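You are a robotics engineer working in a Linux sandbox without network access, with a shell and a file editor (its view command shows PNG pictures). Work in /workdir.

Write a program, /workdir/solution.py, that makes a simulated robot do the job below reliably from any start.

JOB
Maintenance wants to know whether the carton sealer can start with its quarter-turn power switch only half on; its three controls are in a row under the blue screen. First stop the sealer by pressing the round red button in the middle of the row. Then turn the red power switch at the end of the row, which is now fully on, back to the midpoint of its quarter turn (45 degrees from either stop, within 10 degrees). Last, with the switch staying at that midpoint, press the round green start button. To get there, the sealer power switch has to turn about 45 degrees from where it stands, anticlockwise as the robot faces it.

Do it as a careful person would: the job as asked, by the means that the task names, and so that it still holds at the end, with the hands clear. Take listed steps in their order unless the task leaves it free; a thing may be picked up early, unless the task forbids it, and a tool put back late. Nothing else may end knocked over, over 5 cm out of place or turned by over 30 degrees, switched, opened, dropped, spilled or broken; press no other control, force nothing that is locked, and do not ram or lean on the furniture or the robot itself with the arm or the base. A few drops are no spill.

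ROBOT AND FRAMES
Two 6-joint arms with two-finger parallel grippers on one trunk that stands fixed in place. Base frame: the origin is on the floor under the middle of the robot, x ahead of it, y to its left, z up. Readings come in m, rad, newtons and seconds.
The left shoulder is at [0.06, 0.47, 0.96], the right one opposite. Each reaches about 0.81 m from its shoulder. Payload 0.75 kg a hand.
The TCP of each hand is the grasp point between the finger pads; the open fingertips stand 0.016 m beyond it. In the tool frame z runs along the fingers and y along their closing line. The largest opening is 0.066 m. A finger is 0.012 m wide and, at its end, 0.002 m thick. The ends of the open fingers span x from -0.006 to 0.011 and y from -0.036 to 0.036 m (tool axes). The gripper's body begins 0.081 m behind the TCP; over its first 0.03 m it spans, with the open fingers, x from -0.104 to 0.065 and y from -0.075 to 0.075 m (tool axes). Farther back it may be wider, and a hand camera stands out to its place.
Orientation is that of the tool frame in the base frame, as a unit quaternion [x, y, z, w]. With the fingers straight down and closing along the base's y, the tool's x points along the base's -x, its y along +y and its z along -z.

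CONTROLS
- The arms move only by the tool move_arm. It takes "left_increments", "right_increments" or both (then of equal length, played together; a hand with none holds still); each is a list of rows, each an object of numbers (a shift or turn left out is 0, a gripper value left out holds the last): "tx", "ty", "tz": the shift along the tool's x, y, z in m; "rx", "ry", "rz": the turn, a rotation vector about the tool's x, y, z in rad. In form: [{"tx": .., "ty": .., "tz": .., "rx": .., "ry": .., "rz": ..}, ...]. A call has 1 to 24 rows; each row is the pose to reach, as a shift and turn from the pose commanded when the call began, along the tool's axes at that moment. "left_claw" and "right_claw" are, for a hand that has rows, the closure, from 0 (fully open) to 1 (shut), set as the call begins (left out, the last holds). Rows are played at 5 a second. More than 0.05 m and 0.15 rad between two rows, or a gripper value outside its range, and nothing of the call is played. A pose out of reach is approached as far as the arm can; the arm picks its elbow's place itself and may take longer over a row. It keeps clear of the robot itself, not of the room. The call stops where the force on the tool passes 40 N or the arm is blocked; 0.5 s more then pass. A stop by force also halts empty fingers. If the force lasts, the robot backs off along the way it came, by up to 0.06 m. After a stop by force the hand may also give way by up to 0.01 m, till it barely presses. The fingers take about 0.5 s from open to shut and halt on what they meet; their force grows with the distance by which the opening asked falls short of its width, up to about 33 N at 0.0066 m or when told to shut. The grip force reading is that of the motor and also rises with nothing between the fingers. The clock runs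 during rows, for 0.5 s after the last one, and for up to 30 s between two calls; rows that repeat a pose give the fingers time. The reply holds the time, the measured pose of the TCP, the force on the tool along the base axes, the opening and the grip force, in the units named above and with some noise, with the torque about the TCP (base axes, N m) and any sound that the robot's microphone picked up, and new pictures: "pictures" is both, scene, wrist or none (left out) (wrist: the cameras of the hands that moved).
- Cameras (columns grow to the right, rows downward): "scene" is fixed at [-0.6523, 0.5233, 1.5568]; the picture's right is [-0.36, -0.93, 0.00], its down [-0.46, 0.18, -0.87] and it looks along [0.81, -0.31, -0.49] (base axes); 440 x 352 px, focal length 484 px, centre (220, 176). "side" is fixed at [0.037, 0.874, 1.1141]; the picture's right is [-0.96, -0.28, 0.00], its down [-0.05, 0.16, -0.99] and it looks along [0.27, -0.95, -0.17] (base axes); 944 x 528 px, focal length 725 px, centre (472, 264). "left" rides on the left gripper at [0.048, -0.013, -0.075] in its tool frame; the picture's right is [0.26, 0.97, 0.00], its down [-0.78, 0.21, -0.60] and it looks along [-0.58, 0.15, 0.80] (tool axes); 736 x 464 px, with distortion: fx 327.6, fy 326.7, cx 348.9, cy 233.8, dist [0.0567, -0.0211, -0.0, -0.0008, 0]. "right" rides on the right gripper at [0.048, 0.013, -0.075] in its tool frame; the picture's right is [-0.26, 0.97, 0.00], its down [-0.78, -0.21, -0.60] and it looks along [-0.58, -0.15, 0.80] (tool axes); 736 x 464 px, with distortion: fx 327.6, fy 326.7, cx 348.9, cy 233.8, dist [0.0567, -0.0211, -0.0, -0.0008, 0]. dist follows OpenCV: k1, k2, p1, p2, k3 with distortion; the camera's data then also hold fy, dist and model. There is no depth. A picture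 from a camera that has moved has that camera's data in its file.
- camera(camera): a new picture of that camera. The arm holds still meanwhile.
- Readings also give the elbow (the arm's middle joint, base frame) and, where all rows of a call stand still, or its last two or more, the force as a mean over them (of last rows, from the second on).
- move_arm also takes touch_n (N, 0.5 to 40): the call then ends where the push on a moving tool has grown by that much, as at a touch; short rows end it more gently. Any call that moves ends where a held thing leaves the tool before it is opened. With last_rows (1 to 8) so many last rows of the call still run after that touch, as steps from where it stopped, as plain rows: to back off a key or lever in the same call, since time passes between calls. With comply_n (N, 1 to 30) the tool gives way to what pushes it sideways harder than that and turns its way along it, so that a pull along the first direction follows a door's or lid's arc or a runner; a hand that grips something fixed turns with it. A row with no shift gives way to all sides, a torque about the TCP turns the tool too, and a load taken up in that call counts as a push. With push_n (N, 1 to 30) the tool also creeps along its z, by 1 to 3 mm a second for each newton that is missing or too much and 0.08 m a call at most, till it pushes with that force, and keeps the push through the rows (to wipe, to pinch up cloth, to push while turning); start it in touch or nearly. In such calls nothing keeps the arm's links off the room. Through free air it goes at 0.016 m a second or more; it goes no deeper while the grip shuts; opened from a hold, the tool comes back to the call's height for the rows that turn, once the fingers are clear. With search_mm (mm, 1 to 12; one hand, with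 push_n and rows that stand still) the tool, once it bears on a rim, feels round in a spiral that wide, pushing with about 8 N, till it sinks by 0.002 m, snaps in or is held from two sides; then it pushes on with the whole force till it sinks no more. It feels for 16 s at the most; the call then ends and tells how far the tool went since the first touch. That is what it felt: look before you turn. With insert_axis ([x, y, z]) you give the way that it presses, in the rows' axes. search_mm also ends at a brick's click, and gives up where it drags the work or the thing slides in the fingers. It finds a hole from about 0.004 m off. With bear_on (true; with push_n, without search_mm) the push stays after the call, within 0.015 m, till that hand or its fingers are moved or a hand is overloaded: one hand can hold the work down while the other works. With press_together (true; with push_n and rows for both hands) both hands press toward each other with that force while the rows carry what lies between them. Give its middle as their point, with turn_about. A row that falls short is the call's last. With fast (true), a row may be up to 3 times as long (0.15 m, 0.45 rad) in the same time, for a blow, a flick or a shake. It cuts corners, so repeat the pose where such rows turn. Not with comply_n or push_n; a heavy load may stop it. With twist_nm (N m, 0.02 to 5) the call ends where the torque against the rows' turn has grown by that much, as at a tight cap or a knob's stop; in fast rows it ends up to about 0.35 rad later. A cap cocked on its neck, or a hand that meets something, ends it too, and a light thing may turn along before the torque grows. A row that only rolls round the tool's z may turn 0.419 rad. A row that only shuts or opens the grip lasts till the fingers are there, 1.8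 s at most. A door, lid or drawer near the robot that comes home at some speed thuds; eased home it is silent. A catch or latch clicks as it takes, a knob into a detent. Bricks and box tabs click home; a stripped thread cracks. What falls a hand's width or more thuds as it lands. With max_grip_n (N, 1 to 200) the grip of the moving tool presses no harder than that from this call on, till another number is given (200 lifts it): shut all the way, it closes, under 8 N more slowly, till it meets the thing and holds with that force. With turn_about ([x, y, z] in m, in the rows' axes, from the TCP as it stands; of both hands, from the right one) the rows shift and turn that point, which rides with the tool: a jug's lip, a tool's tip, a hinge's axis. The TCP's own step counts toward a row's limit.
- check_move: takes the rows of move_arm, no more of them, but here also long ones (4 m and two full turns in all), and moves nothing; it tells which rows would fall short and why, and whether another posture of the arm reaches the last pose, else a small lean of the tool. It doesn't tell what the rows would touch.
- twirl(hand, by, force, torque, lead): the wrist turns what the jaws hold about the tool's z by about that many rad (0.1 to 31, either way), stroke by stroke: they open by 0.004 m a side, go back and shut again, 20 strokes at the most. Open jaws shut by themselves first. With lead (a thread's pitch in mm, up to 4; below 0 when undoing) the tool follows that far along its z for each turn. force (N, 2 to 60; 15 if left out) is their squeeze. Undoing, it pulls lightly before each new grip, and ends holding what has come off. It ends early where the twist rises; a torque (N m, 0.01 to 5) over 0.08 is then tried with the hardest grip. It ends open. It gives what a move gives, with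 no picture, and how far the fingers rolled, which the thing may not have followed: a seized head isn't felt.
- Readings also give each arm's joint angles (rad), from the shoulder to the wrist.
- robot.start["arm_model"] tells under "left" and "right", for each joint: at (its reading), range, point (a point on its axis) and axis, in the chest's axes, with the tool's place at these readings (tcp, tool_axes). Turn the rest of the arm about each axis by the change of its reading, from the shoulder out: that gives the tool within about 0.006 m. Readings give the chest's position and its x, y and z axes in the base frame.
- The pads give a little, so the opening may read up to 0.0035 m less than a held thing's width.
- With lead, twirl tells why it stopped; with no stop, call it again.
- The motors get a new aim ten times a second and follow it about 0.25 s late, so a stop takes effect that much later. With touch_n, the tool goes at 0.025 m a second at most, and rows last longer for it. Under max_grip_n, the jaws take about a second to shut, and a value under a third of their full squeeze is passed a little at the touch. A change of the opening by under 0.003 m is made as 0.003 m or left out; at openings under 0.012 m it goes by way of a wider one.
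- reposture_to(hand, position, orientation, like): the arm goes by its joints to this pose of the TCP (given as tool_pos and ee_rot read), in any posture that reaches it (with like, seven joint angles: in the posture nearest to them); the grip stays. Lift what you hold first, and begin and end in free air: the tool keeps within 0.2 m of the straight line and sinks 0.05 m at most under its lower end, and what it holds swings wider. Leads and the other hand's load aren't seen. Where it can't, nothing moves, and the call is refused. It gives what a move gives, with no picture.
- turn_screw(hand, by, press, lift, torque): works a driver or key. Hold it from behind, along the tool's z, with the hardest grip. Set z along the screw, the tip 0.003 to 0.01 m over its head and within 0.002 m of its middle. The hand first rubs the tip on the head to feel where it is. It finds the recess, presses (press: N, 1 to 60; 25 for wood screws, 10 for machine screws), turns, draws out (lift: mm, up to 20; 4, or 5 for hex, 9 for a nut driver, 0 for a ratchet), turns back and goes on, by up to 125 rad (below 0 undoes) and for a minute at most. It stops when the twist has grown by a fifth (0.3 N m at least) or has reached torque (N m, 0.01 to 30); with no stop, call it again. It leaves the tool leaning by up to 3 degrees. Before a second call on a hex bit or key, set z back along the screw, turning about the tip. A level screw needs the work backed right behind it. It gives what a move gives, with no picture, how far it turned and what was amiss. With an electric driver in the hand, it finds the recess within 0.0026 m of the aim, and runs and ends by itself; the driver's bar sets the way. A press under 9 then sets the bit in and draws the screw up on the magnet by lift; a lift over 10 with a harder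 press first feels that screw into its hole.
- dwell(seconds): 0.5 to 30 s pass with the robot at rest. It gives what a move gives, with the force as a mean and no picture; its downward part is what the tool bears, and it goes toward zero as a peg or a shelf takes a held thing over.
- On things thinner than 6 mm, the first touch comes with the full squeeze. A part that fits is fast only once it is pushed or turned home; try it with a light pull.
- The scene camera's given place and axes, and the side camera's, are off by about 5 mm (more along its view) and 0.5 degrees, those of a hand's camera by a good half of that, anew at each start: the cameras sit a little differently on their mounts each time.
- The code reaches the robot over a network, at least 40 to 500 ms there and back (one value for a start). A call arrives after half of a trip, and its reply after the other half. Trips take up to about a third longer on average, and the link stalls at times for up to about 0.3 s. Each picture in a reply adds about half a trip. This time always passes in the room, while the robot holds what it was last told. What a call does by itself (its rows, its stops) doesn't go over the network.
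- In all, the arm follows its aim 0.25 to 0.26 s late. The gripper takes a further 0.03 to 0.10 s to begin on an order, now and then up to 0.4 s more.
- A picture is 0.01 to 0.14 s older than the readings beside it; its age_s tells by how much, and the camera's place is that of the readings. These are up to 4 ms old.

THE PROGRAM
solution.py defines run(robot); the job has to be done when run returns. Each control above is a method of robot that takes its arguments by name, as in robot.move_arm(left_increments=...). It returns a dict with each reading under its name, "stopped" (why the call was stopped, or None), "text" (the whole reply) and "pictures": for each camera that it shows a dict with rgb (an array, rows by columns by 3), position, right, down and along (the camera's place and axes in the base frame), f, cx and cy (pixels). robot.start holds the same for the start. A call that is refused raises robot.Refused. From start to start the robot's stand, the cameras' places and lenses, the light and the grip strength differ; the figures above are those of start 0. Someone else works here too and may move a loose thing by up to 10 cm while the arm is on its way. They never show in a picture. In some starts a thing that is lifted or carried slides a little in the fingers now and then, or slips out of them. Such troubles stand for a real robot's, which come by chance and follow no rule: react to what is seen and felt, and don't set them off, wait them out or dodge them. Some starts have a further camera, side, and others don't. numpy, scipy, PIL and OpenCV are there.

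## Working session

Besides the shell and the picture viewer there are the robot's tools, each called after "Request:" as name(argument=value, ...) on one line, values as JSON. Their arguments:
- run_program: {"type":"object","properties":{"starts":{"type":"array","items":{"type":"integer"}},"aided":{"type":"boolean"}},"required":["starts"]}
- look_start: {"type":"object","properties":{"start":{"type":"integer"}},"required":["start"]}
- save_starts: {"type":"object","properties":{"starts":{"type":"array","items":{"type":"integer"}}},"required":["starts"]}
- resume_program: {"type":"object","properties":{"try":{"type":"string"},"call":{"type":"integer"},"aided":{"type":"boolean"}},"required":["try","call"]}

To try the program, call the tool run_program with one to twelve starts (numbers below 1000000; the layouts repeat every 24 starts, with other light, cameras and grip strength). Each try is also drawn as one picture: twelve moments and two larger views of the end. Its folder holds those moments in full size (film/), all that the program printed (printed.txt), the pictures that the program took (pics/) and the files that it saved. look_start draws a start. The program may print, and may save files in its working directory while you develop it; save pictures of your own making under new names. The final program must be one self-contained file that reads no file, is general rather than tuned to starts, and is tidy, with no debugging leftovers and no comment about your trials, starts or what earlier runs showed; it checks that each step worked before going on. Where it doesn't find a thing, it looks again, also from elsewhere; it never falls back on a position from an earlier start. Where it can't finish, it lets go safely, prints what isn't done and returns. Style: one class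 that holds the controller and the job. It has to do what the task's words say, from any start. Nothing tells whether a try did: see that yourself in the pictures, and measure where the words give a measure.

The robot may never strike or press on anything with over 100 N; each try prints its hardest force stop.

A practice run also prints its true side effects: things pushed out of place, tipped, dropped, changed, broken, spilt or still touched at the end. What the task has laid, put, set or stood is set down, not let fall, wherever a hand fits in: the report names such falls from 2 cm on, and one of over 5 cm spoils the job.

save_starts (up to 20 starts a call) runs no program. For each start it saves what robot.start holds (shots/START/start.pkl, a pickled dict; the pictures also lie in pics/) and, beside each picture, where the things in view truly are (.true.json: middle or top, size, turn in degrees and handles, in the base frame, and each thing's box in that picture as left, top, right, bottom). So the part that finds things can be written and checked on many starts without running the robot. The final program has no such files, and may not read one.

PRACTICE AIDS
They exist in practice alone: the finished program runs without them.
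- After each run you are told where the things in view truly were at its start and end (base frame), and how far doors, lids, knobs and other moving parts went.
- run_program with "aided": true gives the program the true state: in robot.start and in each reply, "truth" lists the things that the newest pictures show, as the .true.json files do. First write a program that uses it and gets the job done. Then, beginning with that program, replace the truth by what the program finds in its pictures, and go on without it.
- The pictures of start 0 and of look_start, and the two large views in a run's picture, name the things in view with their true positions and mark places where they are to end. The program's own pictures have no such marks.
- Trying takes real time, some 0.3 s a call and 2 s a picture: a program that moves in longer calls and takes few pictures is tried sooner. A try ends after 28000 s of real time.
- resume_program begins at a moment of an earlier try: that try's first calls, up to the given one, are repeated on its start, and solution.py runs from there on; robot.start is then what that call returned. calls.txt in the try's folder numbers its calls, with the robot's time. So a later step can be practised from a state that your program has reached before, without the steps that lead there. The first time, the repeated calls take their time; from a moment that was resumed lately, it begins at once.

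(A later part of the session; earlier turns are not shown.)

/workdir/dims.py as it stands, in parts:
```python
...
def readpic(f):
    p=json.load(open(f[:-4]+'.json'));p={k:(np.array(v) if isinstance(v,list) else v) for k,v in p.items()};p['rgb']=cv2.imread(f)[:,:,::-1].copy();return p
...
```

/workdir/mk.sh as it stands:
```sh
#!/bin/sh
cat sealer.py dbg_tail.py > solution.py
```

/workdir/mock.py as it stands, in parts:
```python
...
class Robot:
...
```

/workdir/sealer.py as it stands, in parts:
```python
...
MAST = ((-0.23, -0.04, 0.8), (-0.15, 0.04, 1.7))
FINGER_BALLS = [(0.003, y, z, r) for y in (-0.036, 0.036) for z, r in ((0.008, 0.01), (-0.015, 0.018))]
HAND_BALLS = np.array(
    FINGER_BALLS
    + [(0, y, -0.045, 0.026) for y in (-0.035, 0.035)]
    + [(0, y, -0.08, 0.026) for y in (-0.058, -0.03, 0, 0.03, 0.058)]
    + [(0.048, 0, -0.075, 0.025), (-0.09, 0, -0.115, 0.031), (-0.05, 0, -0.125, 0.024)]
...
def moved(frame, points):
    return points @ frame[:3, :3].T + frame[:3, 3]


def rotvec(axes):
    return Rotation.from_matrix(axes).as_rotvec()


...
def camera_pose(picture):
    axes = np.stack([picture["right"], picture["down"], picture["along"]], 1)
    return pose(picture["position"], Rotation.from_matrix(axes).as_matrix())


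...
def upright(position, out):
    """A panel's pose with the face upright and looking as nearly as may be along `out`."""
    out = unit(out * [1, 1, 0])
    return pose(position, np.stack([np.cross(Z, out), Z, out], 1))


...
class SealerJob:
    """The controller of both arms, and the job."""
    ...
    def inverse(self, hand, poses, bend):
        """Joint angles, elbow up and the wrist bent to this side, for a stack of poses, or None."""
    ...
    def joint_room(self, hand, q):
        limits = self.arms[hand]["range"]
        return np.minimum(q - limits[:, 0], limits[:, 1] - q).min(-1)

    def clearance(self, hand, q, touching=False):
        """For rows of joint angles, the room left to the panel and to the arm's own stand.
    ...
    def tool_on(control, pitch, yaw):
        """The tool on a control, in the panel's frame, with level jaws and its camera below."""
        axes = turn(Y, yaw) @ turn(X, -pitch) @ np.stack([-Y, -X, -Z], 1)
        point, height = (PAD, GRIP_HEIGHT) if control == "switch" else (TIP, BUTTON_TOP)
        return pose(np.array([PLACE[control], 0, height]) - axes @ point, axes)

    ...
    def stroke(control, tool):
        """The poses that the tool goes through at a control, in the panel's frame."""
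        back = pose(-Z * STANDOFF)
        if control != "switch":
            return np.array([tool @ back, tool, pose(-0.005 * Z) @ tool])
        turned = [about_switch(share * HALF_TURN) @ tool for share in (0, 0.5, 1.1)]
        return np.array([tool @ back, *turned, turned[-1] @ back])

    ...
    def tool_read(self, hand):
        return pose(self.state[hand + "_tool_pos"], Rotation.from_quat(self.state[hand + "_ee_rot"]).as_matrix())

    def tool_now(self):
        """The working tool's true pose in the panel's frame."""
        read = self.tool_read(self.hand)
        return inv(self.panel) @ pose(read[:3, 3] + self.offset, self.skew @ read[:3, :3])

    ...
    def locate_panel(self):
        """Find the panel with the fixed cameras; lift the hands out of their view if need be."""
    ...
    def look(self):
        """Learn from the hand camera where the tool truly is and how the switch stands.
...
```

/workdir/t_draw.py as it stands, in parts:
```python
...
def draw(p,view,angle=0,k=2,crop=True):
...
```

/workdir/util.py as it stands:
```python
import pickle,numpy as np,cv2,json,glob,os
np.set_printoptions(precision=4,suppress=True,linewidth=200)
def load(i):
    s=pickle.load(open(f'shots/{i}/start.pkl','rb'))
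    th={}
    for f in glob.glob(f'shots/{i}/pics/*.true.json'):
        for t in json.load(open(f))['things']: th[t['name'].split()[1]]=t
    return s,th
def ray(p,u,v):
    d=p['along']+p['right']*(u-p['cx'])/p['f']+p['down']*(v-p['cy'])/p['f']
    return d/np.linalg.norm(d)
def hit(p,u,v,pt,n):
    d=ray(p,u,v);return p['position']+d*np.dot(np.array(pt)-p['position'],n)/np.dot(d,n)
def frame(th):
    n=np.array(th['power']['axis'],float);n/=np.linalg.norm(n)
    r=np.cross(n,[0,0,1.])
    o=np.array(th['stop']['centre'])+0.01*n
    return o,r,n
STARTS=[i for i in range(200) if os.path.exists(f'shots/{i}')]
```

View /workdir/z.png

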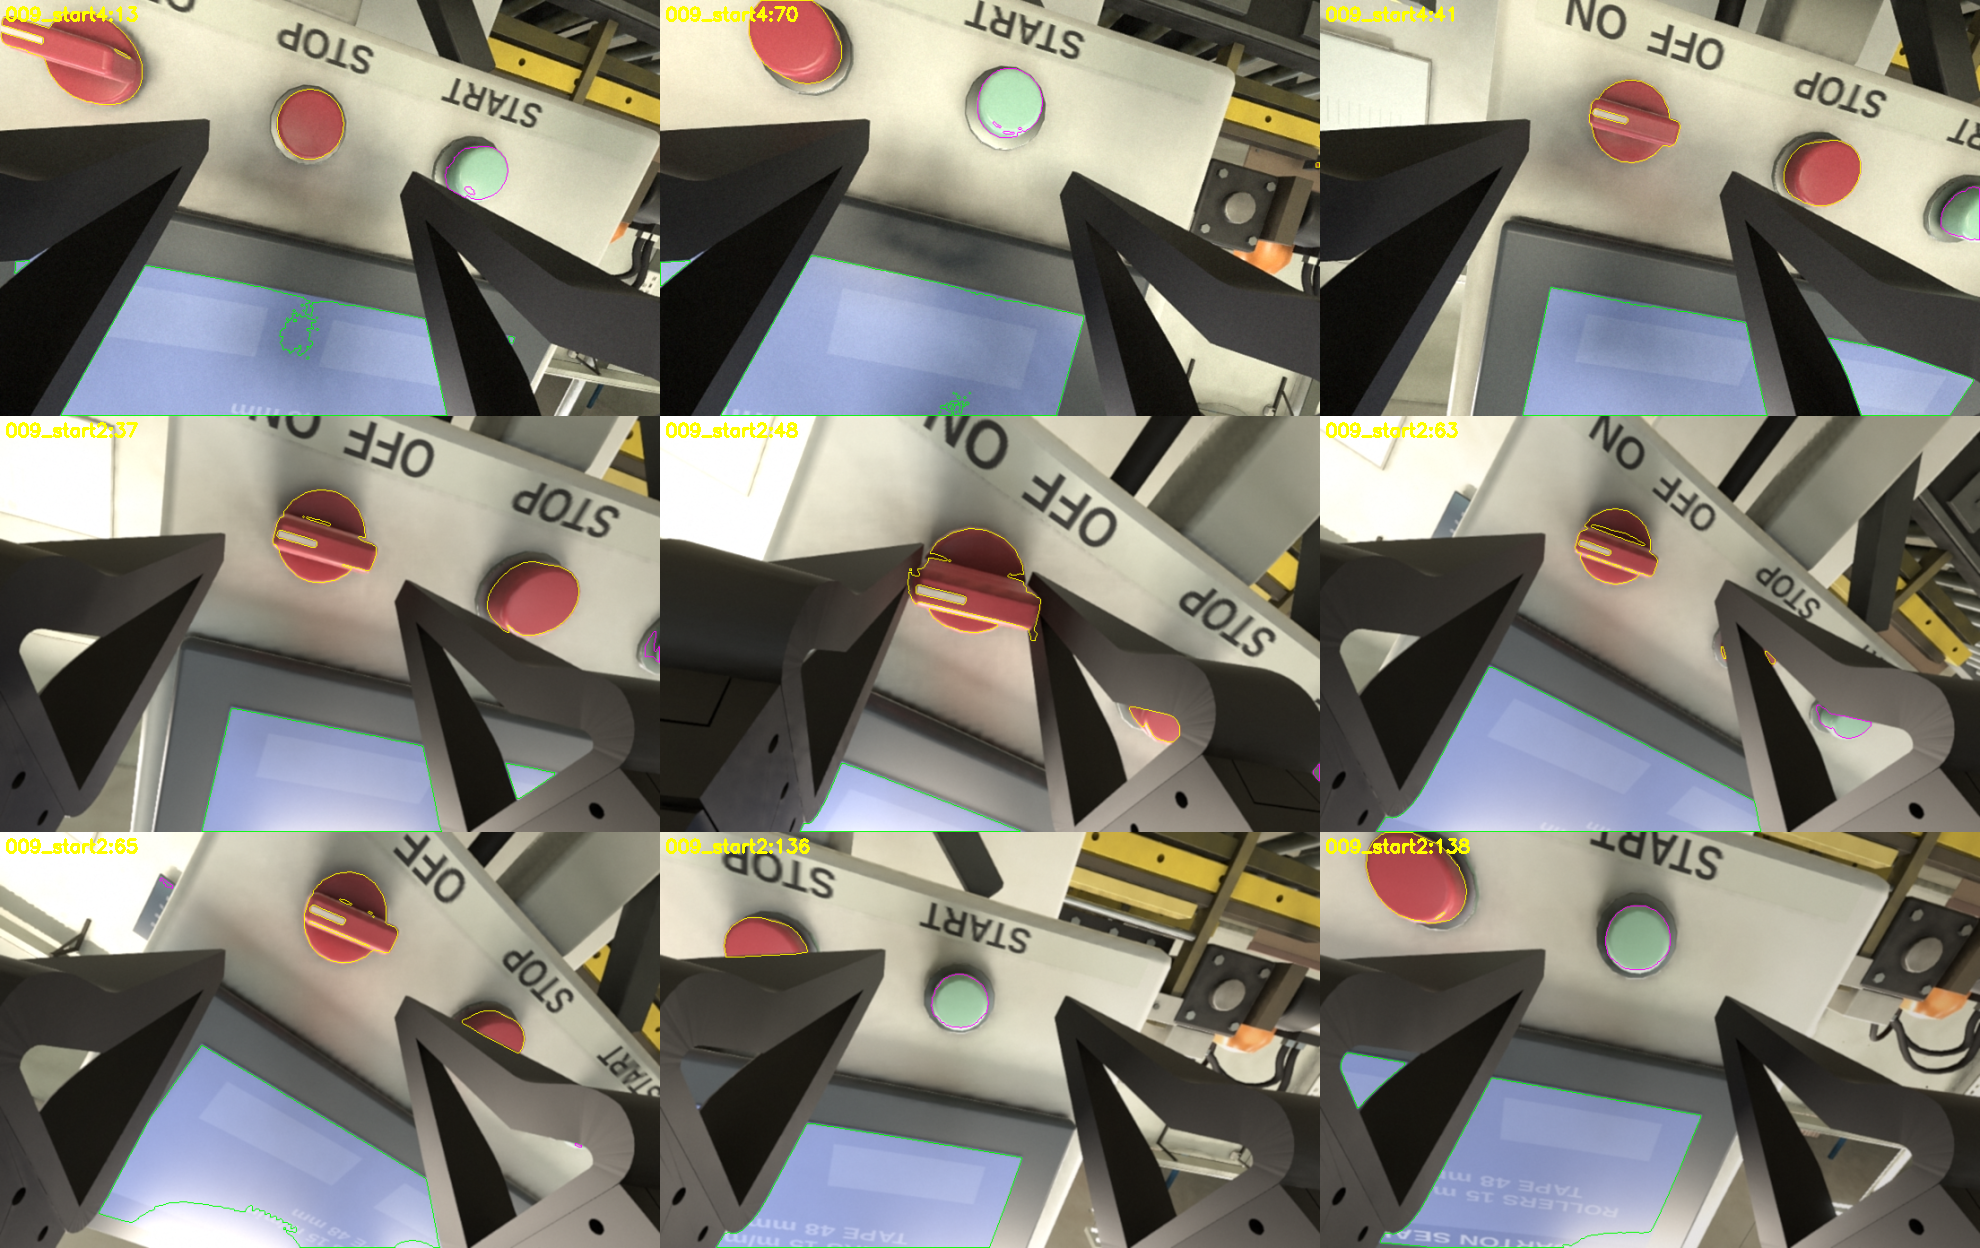

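```bash
cd /workdir && cat > replay.py <<'E'
import sys,glob,cv2,re,numpy as np,sealer as S,time
from dims import readpic
from util import load,frame
from numpy.linalg import inv
from scipy.spatial.transform import Rotation
from t_draw import draw
np.set_printoptions(precision=1,suppress=True,linewidth=220)
class Rb:
    class Refused(Exception):pass
def replay(d,keep=(),verbose=True):
    i=int(d.split('start')[1]);s,th=load(i);rb=Rb();rb.start=s;j=S.SealerJob(rb);j.locate_panel();j.hand='left'
    gm=inv(j.tool_read('left'))@S.camera_pose(s['pictures']['left']);ims=[];out=[]
    for f in sorted(glob.glob(f'runs/{d}/pics/*_left.png'))[1:]:
        k=int(f.split('/')[-1][:3]);p=readpic(f);rb.camera=lambda camera:{'pictures':{'left':p}}
        T=S.camera_pose(p)@inv(gm);j.state=dict(s);j.state['left_tool_pos']=T[:3,3];j.state['left_ee_rot']=Rotation.from_matrix(T[:3,:3]).as_quat()
        j.near_panel=bool(out) and S.moved(j.tool_now(),S.TIP)[2]<.048
        t0=time.process_time();seen=j.look();t0=time.process_time()-t0
        t=j.tool_now();out.append((k,seen,j.offset.copy(),S.rotvec(j.skew),j.angle,j.near_panel))
        if verbose: print(k,'N' if j.near_panel else ' ','tip',S.moved(t,S.TIP)*1000,'off',j.offset*1000,'skew',np.degrees(S.rotvec(j.skew)),'ang %.1f'%np.degrees(j.angle),'NONE' if seen is None else ' '.join('%.2f'%v for v in seen.values()),'%.2fs'%t0)
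        if k in keep:
            im=draw(p,inv(t@(j.mount if j.mount is not None else gm)),j.angle,k=1);cv2.putText(im,f'{d}:{k}',(5,20),0,.6,(0,255,255),2);ims.append(im)
    return ims,out
if __name__=='__main__':
    ims=[]
    for a in sys.argv[1:]:
        d,*ks=a.split(':');print(d);ims+=replay(d,set(map(int,ks)))[0]
    if ims:
        while len(ims)%2: ims.append(ims[0]*0)
        cv2.imwrite('z.png',np.vstack([np.hstack(ims[i:i+2]) for i in range(0,len(ims),2)]))
E
python3 replay.py 009_start4:13:70 009_start2:48:63:65:136
```

```text
009_start4
13   tip [ 1.5 15.8 76.4] off [12.   0.7 -8.9] skew [-1.3  3.5  0.1] ang 0.3 0.59 1.00 0.96 0.88 0.15 0.23s
15   tip [-4.8 16.4 65.1] off [12.6  1.1 -9.5] skew [-1.2  3.4  0.4] ang 0.3 0.65 1.00 0.59 0.00 0.21 0.09s
18   tip [ 1.5 18.8 66.7] off [12.6  1.4 -9.2] skew [-1.1  3.7  0.3] ang 0.3 0.66 1.00 0.65 0.25 0.17 0.09s
20 N tip [ 2.4  3.4 29.4] off [13.8  2.8 -9.3] skew [-0.8  3.4  0.4] ang 0.3 0.35 0.97 0.32 0.00 0.15 0.09s
23 N tip [-0.8 -1.6 30.1] off [13.8  2.8 -9.5] skew [-0.5  3.2  0.3] ang 0.3 0.08 0.82 0.26 0.00 0.15 0.09s
41   tip [107.6  13.3  63.6] off [13.1 -0.6 -9.1] skew [-1.5  3.7  0. ] ang 0.9 0.37 0.79 0.97 0.89 0.36 0.09s
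44   tip [108.   14.3  62. ] off [13.1 -0.8 -8.9] skew [-1.5  3.7 -0. ] ang 1.2 0.28 0.79 0.96 0.86 0.33 0.09s
45   tip [108.1  14.4  62. ] off [13.1 -0.8 -9. ] skew [-1.5  3.7 -0. ] ang 1.1 0.28 0.78 0.99 0.84 0.33 0.09s
47 N tip [108.4   8.3  35.5] off [13.5 -0.9 -9.1] skew [-1.6  3.8  0.6] ang 1.9 0.00 0.78 0.97 0.85 0.32 0.09s
49 N tip [107.7  -3.   10.6] off [13.4 -0.2 -9.5] skew [-1.6  3.4  0.9] ang 2.8 0.00 0.36 0.86 0.79 0.12 0.09s
52 N tip [107.2  -3.9  10.2] off [13.9 -0.2 -9.7] skew [-1.7  3.2  1. ] ang 2.7 0.00 0.43 0.75 0.85 0.12 0.10s
54 N tip [108.4  -3.8  10. ] off [13.9  0.8 -9.8] skew [-2.4  3.2  1.1] ang 17.4 0.00 0.20 0.74 0.95 0.07 0.09s
57 N tip [109.4  -3.4  10.1] off [14.1  2.  -9.9] skew [-2.3  3.2  1.6] ang 32.9 0.00 0.13 0.92 0.93 0.03 0.09s
59 N tip [110.2  -2.8  10.1] off [15.   3.1 -9.9] skew [-2.2  3.3  2.1] ang 46.3 0.00 0.00 0.88 0.92 0.01 0.08s
64   tip [100.2   0.3  63.7] off [13.3  3.  -8.7] skew [0.1 5.  0.9] ang 45.9 0.33 0.91 0.99 0.95 0.09 0.09s
70   tip [-101.7   31.1   62.6] off [13.3  3.  -8.7] skew [0.1 5.  0.9] ang 45.9 NONE 0.37s
72   tip [-104.    32.2   62.8] off [13.3  3.  -8.7] skew [0.1 5.  0.9] ang 45.9 NONE 0.36s
75   tip [-104.    32.3   62.8] off [13.3  3.  -8.7] skew [0.1 5.  0.9] ang 45.9 NONE 0.37s
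77   tip [-104.    32.3   62.8] off [13.3  3.  -8.7] skew [0.1 5.  0.9] ang 45.9 NONE 0.36s
009_start2
7   tip [-3.5 14.  91.5] off [ 1.2  4.1 -1.9] skew [ 0.1  1.  -1.5] ang 0.3 0.42 0.99 1.00 0.89 0.36 0.10s
10   tip [-0.2 10.9 73.5] off [ 0.8  3.7 -1.5] skew [ 0.3  1.1 -1.4] ang 0.5 0.42 0.95 0.93 0.84 0.27 0.09s
12   tip [ 2.2 12.5 68.7] off [ 0.6  3.5 -1.5] skew [ 0.4  1.  -1.5] ang 0.9 0.31 0.99 0.98 0.86 0.27 0.09s
15 N tip [ 0.9  1.6 29.7] off [-0.2  3.1 -1.5] skew [ 0.6  1.1 -1.3] ang 0.9 0.20 0.92 0.52 0.00 0.19 0.09s
31   tip [104.8   2.2  67.8] off [-1.2  3.5 -0.1] skew [ 0.4  1.4 -0.6] ang 3.4 0.35 0.56 0.91 0.91 0.44 0.09s
33   tip [108.3  11.4  62.3] off [-1.1  2.9 -0.7] skew [ 0.1  1.2 -0.6] ang 1.5 0.11 0.73 0.99 0.98 0.46 0.09s
34   tip [108.4  11.7  62.3] off [-1.2  2.9 -0.5] skew [ 0.2  1.4 -0.6] ang 2.0 0.11 0.75 0.97 0.91 0.46 0.09s
37 N tip [108.8   9.3  36.6] off [-1.6  3.  -0.8] skew [ 0.2  1.3 -0.6] ang 2.0 0.01 0.67 1.00 0.15 0.36 0.09s
39 N tip [106.7   6.4  35.6] off [-1.2  3.3 -1.4] skew [-0.   1.2 -0.6] ang 1.8 0.04 0.51 0.94 0.95 0.34 0.09s
41 N tip [107.7  -5.1  11.8] off [-1.8  3.1 -1.6] skew [-0.3  1.1 -0.7] ang 3.6 0.00 0.15 0.81 0.75 0.23 0.09s
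44 N tip [106.8  -4.8   9.4] off [-1.6  3.1 -1.5] skew [-0.4  0.9 -0.6] ang 2.9 0.00 0.15 0.84 0.82 0.23 0.09s
46 N tip [107.5  -4.6   9. ] off [-1.7  2.9 -1.5] skew [-0.5  0.9 -0.5] ang 3.1 0.00 0.29 0.80 0.89 0.19 0.09s
48 N tip [109.   -4.5   8.4] off [-2.   3.6 -1.4] skew [-0.2  1.  -0.7] ang 3.1 0.00 0.17 0.69 0.12 0.11 0.09s
54   tip [105.7   5.8  64.1] off [-3.2  5.3 -0. ] skew [ 1.2  2.3 -0.7] ang 21.5 0.05 0.10 0.88 0.86 0.49 0.09s
56   tip [103.5   6.2  61.6] off [-1.7  4.2 -0.9] skew [ 0.6  1.5 -0.8] ang 20.5 0.16 0.00 0.92 0.91 0.45 0.09s
58   tip [100.    2.3  68.7] off [-3.8  8.1  1.1] skew [ 2.6  2.5 -1.9] ang 21.5 0.46 0.04 0.72 0.78 0.27 0.09s
61   tip [99.5 10.6 59.1] off [ 0.8  3.7 -2.2] skew [ 0.9 -0.3 -3.2] ang 16.9 0.04 0.07 0.94 0.85 0.31 0.09s
63   tip [101.5   0.8  73.1] off [-5.5 10.6  2.1] skew [ 3.8  2.8 -3.1] ang 20.2 0.15 0.17 0.64 0.77 0.26 0.09s
65   tip [108.1  24.3  53.4] off [-1.1  2.6 -2.3] skew [-0.4  0.9 -0.7] ang 17.1 0.00 0.13 0.99 1.00 0.39 0.09s
68   tip [101.   -1.9  65.5] off [-2.9  5.8  0.4] skew [ 1.6  2.  -1.2] ang 21.8 0.43 0.03 0.91 0.85 0.28 0.08s
70   tip [102.5   5.8  62.8] off [-2.2  4.8 -0.2] skew [ 1.1  1.8 -1. ] ang 21.3 0.24 0.03 0.93 0.94 0.38 0.08s
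72   tip [102.4   8.1  60.7] off [-0.8  3.5 -2.1] skew [ 0.   0.7 -1.3] ang 17.7 0.10 0.00 0.98 0.93 0.31 0.08s
75 N tip [106.3  27.   37.8] off [-1.3  3.5 -1.6] skew [ 0.2  1.2 -0.9] ang 17.4 0.00 0.34 1.00 0.85 0.48 0.09s
77 N tip [105.1   1.3  36.8] off [-1.4  3.1 -1.7] skew [-0.1  1.  -0.8] ang 18.9 0.11 0.00 0.90 0.93 0.43 0.09s
79 N tip [104.2  -0.5  36.3] off [-1.2  3.2 -1.8] skew [-0.3  0.9 -0.8] ang 18.8 0.13 0.00 0.92 0.93 0.42 0.09s
82 N tip [104.   -4.1  36.8] off [-0.7  2.7 -2. ] skew [-0.4  0.8 -0.8] ang 18.7 0.17 0.00 0.87 0.97 0.41 0.09s
84 N tip [105.5  -2.4  36.6] off [-1.   2.9 -2.3] skew [-0.4  0.8 -0.8] ang 18.7 0.14 0.00 0.87 0.92 0.41 0.09s
86 N tip [105.3   5.5  36.1] off [-1.   3.  -2.2] skew [-0.3  0.8 -0.8] ang 18.3 0.12 0.25 0.93 0.93 0.43 0.09s
89 N tip [109.5  21.1  11. ] off [-1.4  3.3 -2.1] skew [-0.2  0.9 -0.7] ang 17.0 0.00 0.13 0.95 0.82 0.38 0.09s
91 N tip [107.7  -3.4   9.7] off [-1.9  3.6 -2. ] skew [-0.1  1.1 -0.9] ang 17.0 0.00 0.11 0.83 0.11 0.28 0.09s
93 N tip [108.4  -3.    9.4] off [-2.   3.6 -1.7] skew [ 0.   1.  -0.9] ang 17.0 0.00 0.13 0.78 0.11 0.13 0.09s
98   tip [107.3   9.4  62. ] off [-1.2  3.4 -1.6] skew [-0.   1.1 -0.7] ang 17.7 0.00 0.10 1.00 0.99 0.51 0.08s
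101   tip [104.2   6.6  63. ] off [-1.1  3.5 -1.7] skew [-0.   1.1 -0.8] ang 18.1 0.00 0.11 0.98 0.94 0.50 0.08s
103   tip [102.6   3.8  64.3] off [-1.2  3.5 -1.7] skew [-0.1  1.  -0.7] ang 18.4 0.00 0.04 0.94 0.91 0.51 0.08s
105   tip [101.7   2.3  64.5] off [-1.   3.1 -1.8] skew [-0.2  1.  -0.8] ang 18.1 0.00 0.00 0.94 0.91 0.50 0.08s
108   tip [103.9   3.6  64.2] off [-1.2  3.3 -2. ] skew [-0.2  1.  -0.7] ang 18.0 0.00 0.00 0.98 0.95 0.50 0.08s
110   tip [102.2   6.5  63.3] off [-1.3  3.4 -1.6] skew [-0.1  1.  -0.8] ang 17.8 0.00 0.09 1.00 0.97 0.51 0.08s
112   tip [102.7  11.9  62.4] off [-1.2  3.5 -1.8] skew [ 0.1  1.1 -0.7] ang 17.8 0.00 0.12 1.00 0.96 0.51 0.08s
115 N tip [107.3  31.   35.6] off [-1.4  3.4 -1.4] skew [ 0.3  1.4 -0.6] ang 17.5 0.00 0.51 1.00 0.88 0.48 0.09s
117 N tip [105.9   2.6  36.7] off [-1.4  3.6 -1.4] skew [ 0.1  1.2 -0.8] ang 19.7 0.09 0.04 0.86 0.94 0.42 0.09s
119 N tip [107.6  -1.2  10.1] off [-1.9  3.8 -1.7] skew [-0.   1.2 -0.8] ang 21.1 0.00 0.16 0.77 0.77 0.30 0.09s
122 N tip [107.9  -1.6   9.5] off [-1.6  3.6 -1.8] skew [ 0.1  1.  -0.9] ang 21.1 0.00 0.11 0.71 0.78 0.12 0.09s
124 N tip [108.5  -1.5   9.4] off [-2.2  3.6 -1.6] skew [ 0.2  1.1 -0.9] ang 37.1 0.00 0.18 0.72 0.78 0.06 0.09s
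126 N tip [108.8  -1.1   9.7] off [-2.1  3.9 -2.1] skew [ 0.2  1.2 -1. ] ang 47.2 0.00 0.05 0.76 0.72 0.04 0.08s
131   tip [100.9   6.2  62. ] off [-2.   3.8 -1.7] skew [ 0.3  1.4 -0.6] ang 42.5 0.00 0.51 0.96 1.00 0.20 0.08s
136   tip [-102.8  -14.6   77.8] off [-1.9  6.2  1.9] skew [ 2.3  3.1 -0.8] ang 42.5 0.82 0.57 0.00 0.00 0.15 0.07s
138   tip [-103.9   12.4   63.4] off [ 2.3  4.3 -1.4] skew [ 0.8  1.4 -2.3] ang 42.5 0.77 0.94 0.00 0.00 0.18 0.08s
140   tip [-106.2   20.    65.4] off [ 2.1  4.3 -1.5] skew [ 0.8  1.4 -2.4] ang 42.5 0.76 0.69 0.00 0.00 0.16 0.08s
142   tip [-102.8   16.7   70.9] off [-0.1  5.1  1.3] skew [ 2.1  2.8 -1.2] ang 42.5 0.81 0.89 0.00 0.00 0.17 0.08s
145   tip [-102.1   22.    67.4] off [ 2.4  4.5 -1.6] skew [ 0.8  1.3 -2.4] ang 42.5 0.75 0.71 0.00 0.00 0.23 0.08s
147   tip [-103.4   17.8   70.3] off [0.1 4.9 0.9] skew [ 2.   2.7 -1.3] ang 42.5 0.84 0.83 0.00 0.00 0.17 0.08s
149   tip [-101.5   16.5   66.3] off [ 2.1  4.4 -1.5] skew [ 0.8  1.3 -2.4] ang 42.5 0.70 0.80 0.00 0.00 0.21 0.08s
152 N tip [-104.2    1.    30.3] off [ 0.4  3.4 -1.2] skew [ 1.2  1.7 -1.8] ang 42.5 0.67 0.55 0.00 0.00 0.12 0.08s
167   tip [105.8  -9.3  69.8] off [-2.   3.3  0.2] skew [ 0.4  1.6 -0.7] ang 46.4 0.36 0.43 0.93 0.88 0.42 0.08s
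169   tip [107.1   1.9  63.8] off [-1.8  3.2  0.4] skew [ 0.5  1.7 -0.6] ang 46.1 0.32 0.73 0.93 0.84 0.44 0.09s
171   tip [106.6  14.8  60.4] off [-1.4  3.4 -0.5] skew [ 0.4  1.4 -0.8] ang 44.5 0.12 0.75 0.90 1.00 0.46 0.09s
174   tip [106.3  24.4  97.7] off [-1.2  2.9 -1.4] skew [-0.3  0.8 -0.7] ang 41.9 0.30 0.78 0.99 1.00 0.68 0.08s
```

View /workdir/z.png

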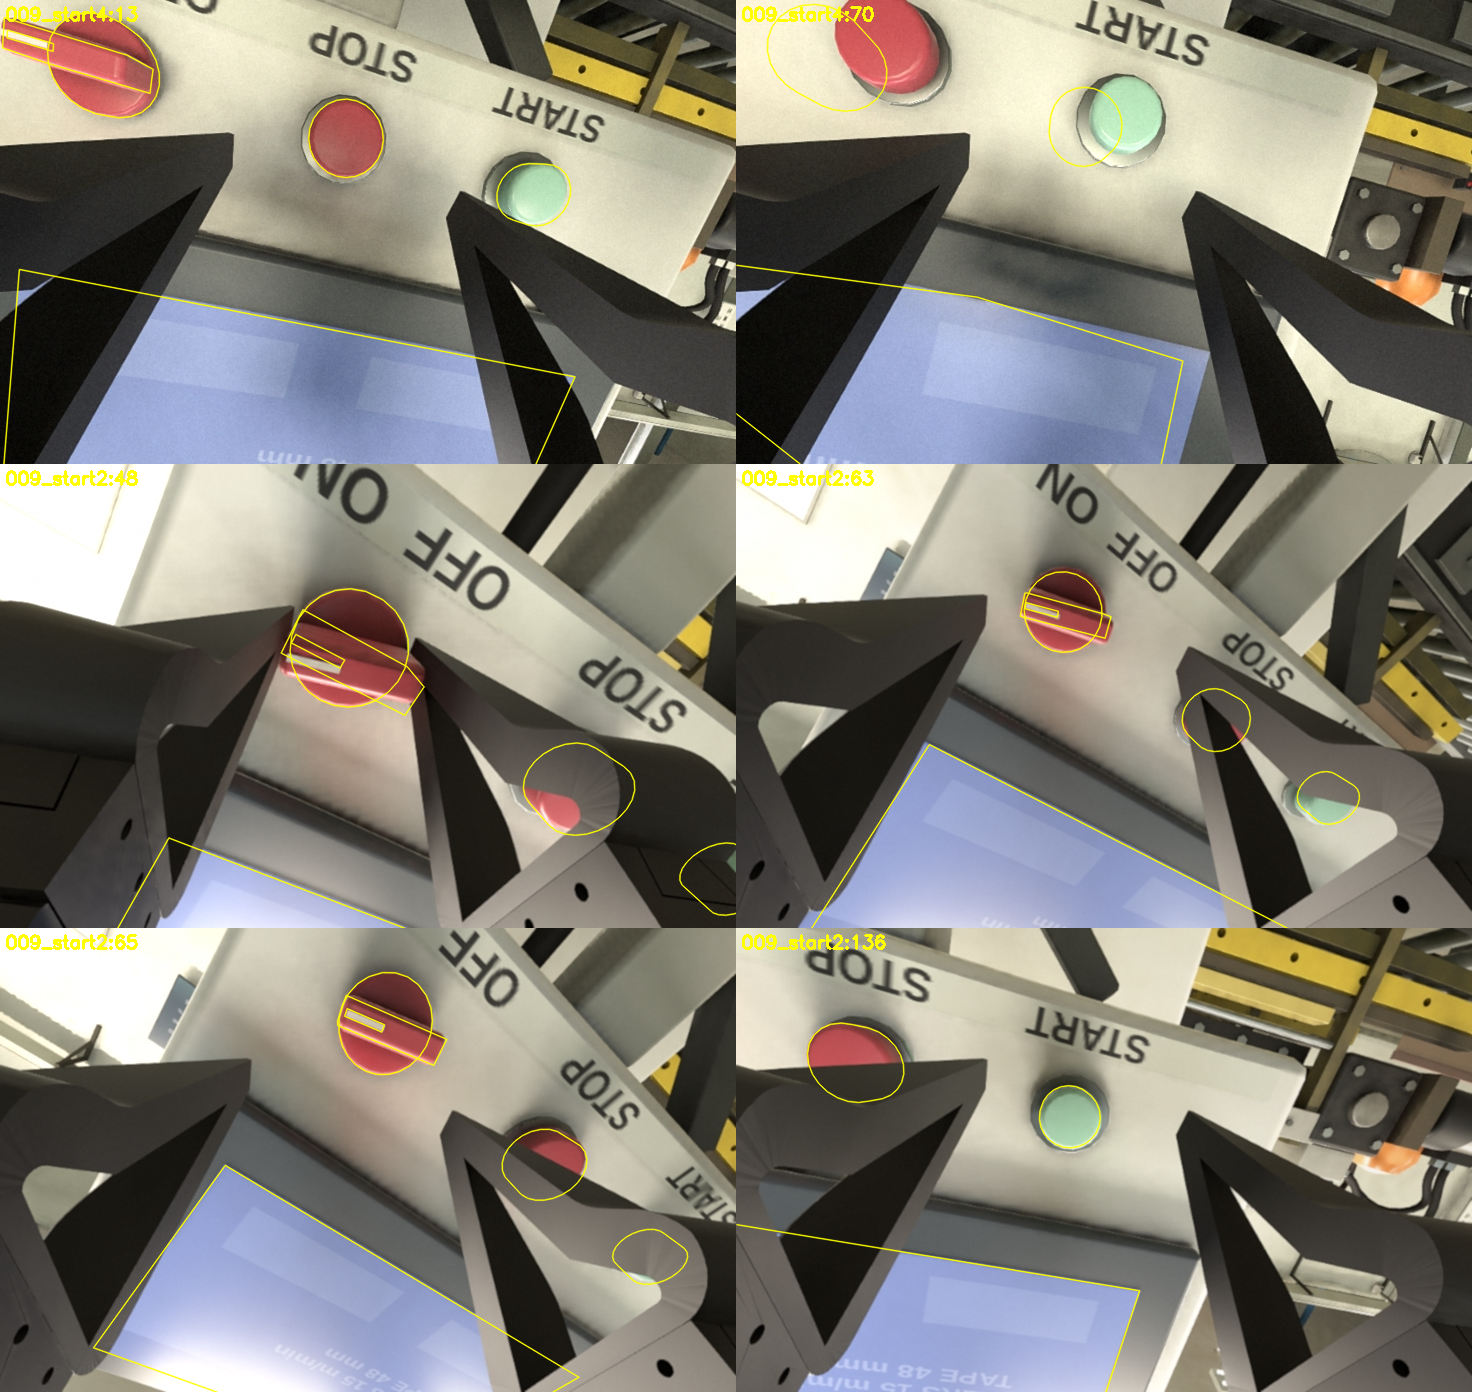

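```bash
cd /workdir && cat > t_b.py <<'E'
from mock import *
s,th=load(4);o,r,n=frame(th);j=S.SealerJob(Robot(s));j.panel=S.upright(o,-n)
print(np.degrees(j.arms['left']['range']))
for so in (.055,.04):
  S.STANDOFF=so
  for c in ('start','stop'):
    print(c,so)
    for pitch in range(10,46,5):
        out=f'{pitch:3d} '
        for yaw in range(-40,41,10):
            tool=j.tool_on(c,np.radians(pitch),np.radians(yaw));q=j.inverse('left',j.panel@j.stroke(c,tool),-1)
            out+=('--' if q is None else f"{1000*j.clearance('left',q,True).min():.0f}/{np.degrees(j.joint_room('left',q).min()):.0f}/{np.degrees(abs(q[:,4]).min()):.0f}").ljust(12)
        print(out)
E
python3 t_b.py
```

```text
[[-175.  175.]
 [-104.   70.]
 [   2.  178.]
 [-175.  175.]
 [-105.  126.]
 [-175.  175.]]
start 0.055
 10 -4/10/79    -8/3/76     -36/-4/65   -49/-18/32  -26/-2/72   4/6/77      1/13/80     -9/20/80    -20/18/83   
 15 -5/9/75     -0/2/76     -42/-6/72   -63/-11/54  -24/-3/74   8/5/76      -0/12/75    -10/19/76   -21/20/79   
 20 -6/9/69     1/2/68      -38/-6/68   -56/-9/69   -22/-3/68   7/5/68      -2/12/69    -11/19/72   -21/22/75   
 25 -8/10/62    2/3/57      -24/-3/50   -35/-5/46   -12/-1/53   5/6/59      -3/12/64    -11/19/67   -17/24/71   
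 30 -10/11/56   -0/5/48     -6/1/36     -13/-1/29   2/2/41      4/8/51      -3/13/58    -10/19/63   -13/26/68   
 35 -13/12/50   -3/8/40     6/4/25      7/3/16      10/6/31     4/10/44     -2/15/52    -7/20/59    -13/26/64   
 40 -15/14/44   -6/10/33    3/8/17      8/7/7       9/9/24      4/12/38     -1/16/47    -6/21/54    -15/27/60   
 45 -18/17/40   -9/13/29    -7/11/14    -6/7/4      -5/12/20    -6/15/33    -7/18/43    -9/23/51    -18/28/57   
stop 0.055
 10 -30/-4/94   -44/-18/98  -14/-0/85   8/8/80      8/17/80     8/22/80     1/18/82     -9/14/85    -20/9/90    
 15 -34/-5/78   -49/-8/81   -13/-1/75   8/8/74      15/17/73    8/24/75     -0/21/78    -10/17/82   -21/12/86   
 20 -25/-3/57   -37/-5/47   -8/0/63     7/8/65      13/17/67    7/24/70     -2/25/73    -11/20/78   -21/15/83   
 25 -17/0/41    -17/-2/25   -3/3/51     5/10/55     12/17/60    5/25/65     -3/28/69    -11/23/74   -17/18/79   
 30 -13/4/31    -10/3/13    -3/6/39     4/12/47     11/19/54    4/25/60     -3/31/65    -10/26/70   -13/21/76   
 35 -13/8/24    -7/7/9      -2/10/29    4/15/39     10/21/48    4/26/55     -2/32/61    -7/28/67    -13/23/72   
 40 -15/12/16   -6/12/12    -1/14/22    4/18/33     9/23/43     4/28/51     -1/33/57    -6/31/63    -15/26/69   
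 45 -18/17/11   -9/11/3     -7/18/17    -6/21/29    -5/25/39    -6/29/47    -7/34/54    -9/34/60    -18/28/66   
start 0.04
 10 -4/10/79    -7/2/77     -35/-5/77   -50/-18/70  -24/-2/77   5/6/78      1/13/80     -9/20/80    -20/19/83   
 15 -5/9/75     -2/1/75     -44/-7/75   -68/-12/94  -27/-3/75   8/5/75      -0/12/75    -10/19/76   -21/22/79   
 20 -6/9/69     -1/2/68     -41/-6/68   -59/-10/48  -25/-3/68   7/5/68      -2/12/69    -11/19/72   -21/24/75   
 25 -8/10/62    2/3/57      -27/-3/50   -38/-6/25   -15/-1/53   5/6/59      -3/12/64    -11/19/67   -17/26/71   
 30 -10/11/56   -0/5/48     -8/0/36     -16/-1/16   1/2/41      4/7/51      -3/13/58    -10/19/63   -13/26/68   
 35 -13/12/50   -3/8/40     6/4/25      6/3/15      10/5/31     4/10/44     -2/15/52    -7/20/59    -13/26/64   
 40 -15/14/44   -6/10/33    3/8/17      8/7/7       9/9/24      4/12/38     -1/16/47    -6/21/54    -15/27/60   
 45 -18/17/40   -9/13/29    -7/11/14    -6/9/4      -5/12/20    -6/15/33    -7/18/43    -9/23/51    -18/28/57   
stop 0.04
 10 -25/-2/94   -33/-11/98  -12/1/89    5/9/81      5/17/80     5/23/80     1/20/82     -9/16/85    -20/11/90   
 15 -24/-3/79   -35/-5/81   -7/0/76     8/8/74      15/16/73    8/24/75     -0/23/78    -10/19/82   -21/14/86   
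 20 -21/-2/59   -27/-3/55   -2/1/62     7/9/65      13/16/67    7/24/70     -2/26/73    -11/22/78   -21/17/83   
 25 -17/1/41    -11/-0/33   -3/3/50     5/10/55     12/17/60    5/25/65     -3/30/69    -11/25/74   -17/20/79   
 30 -13/5/29    -10/4/18    -3/6/39     4/12/47     11/19/54    4/25/60     -3/32/65    -10/28/70   -13/23/76   
 35 -13/8/21    -7/8/9      -2/10/29    4/14/39     10/20/48    4/26/55     -2/32/61    -7/31/67    -13/26/72   
 40 -15/12/16   -6/12/7     -1/14/22    4/17/33     9/23/43     4/28/51     -1/33/57    -6/34/63    -15/29/69   
 45 -18/17/11   -9/16/3     -7/18/17    -6/21/29    -5/25/39    -6/29/47    -7/34/54    -9/37/60    -18/31/66   
```

```bash
cd /workdir && python3 - <<'E'
s=open('sealer.py').read()
s=s.replace('''FINGER_BALLS = [(0.003, y, z, r) for y in (-0.036, 0.036) for z, r in ((0.008, 0.01), (-0.015, 0.018))]
HAND_BALLS = np.array(
    FINGER_BALLS
    + [(0, y, -0.045, 0.026) for y in (-0.035, 0.035)]
''','''FINGER_BALLS = [(0.002, y, z, r) for y in (-0.036, 0.036)
                for z, r in ((0.008, 0.01), (-0.015, 0.018), (-0.045, 0.026))]
HAND_BALLS = np.array(
    FINGER_BALLS
''')
open('sealer.py','w').write(s)
E
sed -i 's/for so in (.055,.04)/for so in (.055,)/' t_b.py; python3 t_b.py
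```

```text
[[-175.  175.]
 [-104.   70.]
 [   2.  178.]
 [-175.  175.]
 [-105.  126.]
 [-175.  175.]]
start 0.055
 10 6/10/79     -8/3/76     -36/-4/65   -49/-18/32  -26/-2/72   4/6/77      8/13/80     8/20/80     -8/18/83    
 15 6/9/75      -0/2/76     -42/-6/72   -63/-11/54  -24/-3/74   12/5/76     18/12/75    9/19/76     -8/20/79    
 20 4/9/69      1/2/68      -38/-6/68   -56/-9/69   -22/-3/68   16/5/68     24/12/69    9/19/72     -5/22/75    
 25 1/10/62     7/3/57      -24/-3/50   -35/-5/46   -12/-1/53   20/6/59     24/12/64    11/19/67    -0/24/71    
 30 -2/11/56    15/5/48     -6/1/36     -13/-1/29   2/2/41      29/8/51     24/13/58    13/19/63    -2/26/68    
 35 -5/12/50    11/8/40     12/4/25     7/3/16      18/6/31     21/10/44    19/15/52    11/20/59    -5/26/64    
 40 -9/14/44    3/10/33     6/8/17      8/7/7       9/9/24      8/12/38     6/16/47     3/21/54     -9/27/60    
 45 -14/17/40   -9/13/29    -7/11/14    -6/7/4      -5/12/20    -6/15/33    -7/18/43    -9/23/51    -14/28/57   
stop 0.055
 10 -30/-4/94   -44/-18/98  -14/-0/85   8/8/80      8/17/80     8/22/80     8/18/82     8/14/85     -8/9/90     
 15 -34/-5/78   -49/-8/81   -13/-1/75   16/8/74     15/17/73    16/24/75    19/21/78    9/17/82     -8/12/86    
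 20 -25/-3/57   -37/-5/47   -8/0/63     22/8/65     21/17/67    22/24/70    23/25/73    9/20/78     -5/15/83    
 25 -9/0/41     -17/-2/25   5/3/51      30/10/55    29/17/60    30/25/65    24/28/69    11/23/74    -0/18/79    
 30 -2/4/31     6/3/13      22/6/39     34/12/47    35/19/54    34/25/60    24/31/65    13/26/70    -2/21/76    
 35 -5/8/24     11/7/9      19/10/29    21/15/39    22/21/48    21/26/55    19/32/61    11/28/67    -5/23/72    
 40 -9/12/16    3/12/12     6/14/22     8/18/33     9/23/43     8/28/51     6/33/57     3/31/63     -9/26/69    
 45 -14/17/11   -9/11/3     -7/18/17    -6/21/29    -5/25/39    -6/29/47    -7/34/54    -9/34/60    -14/28/66   
```

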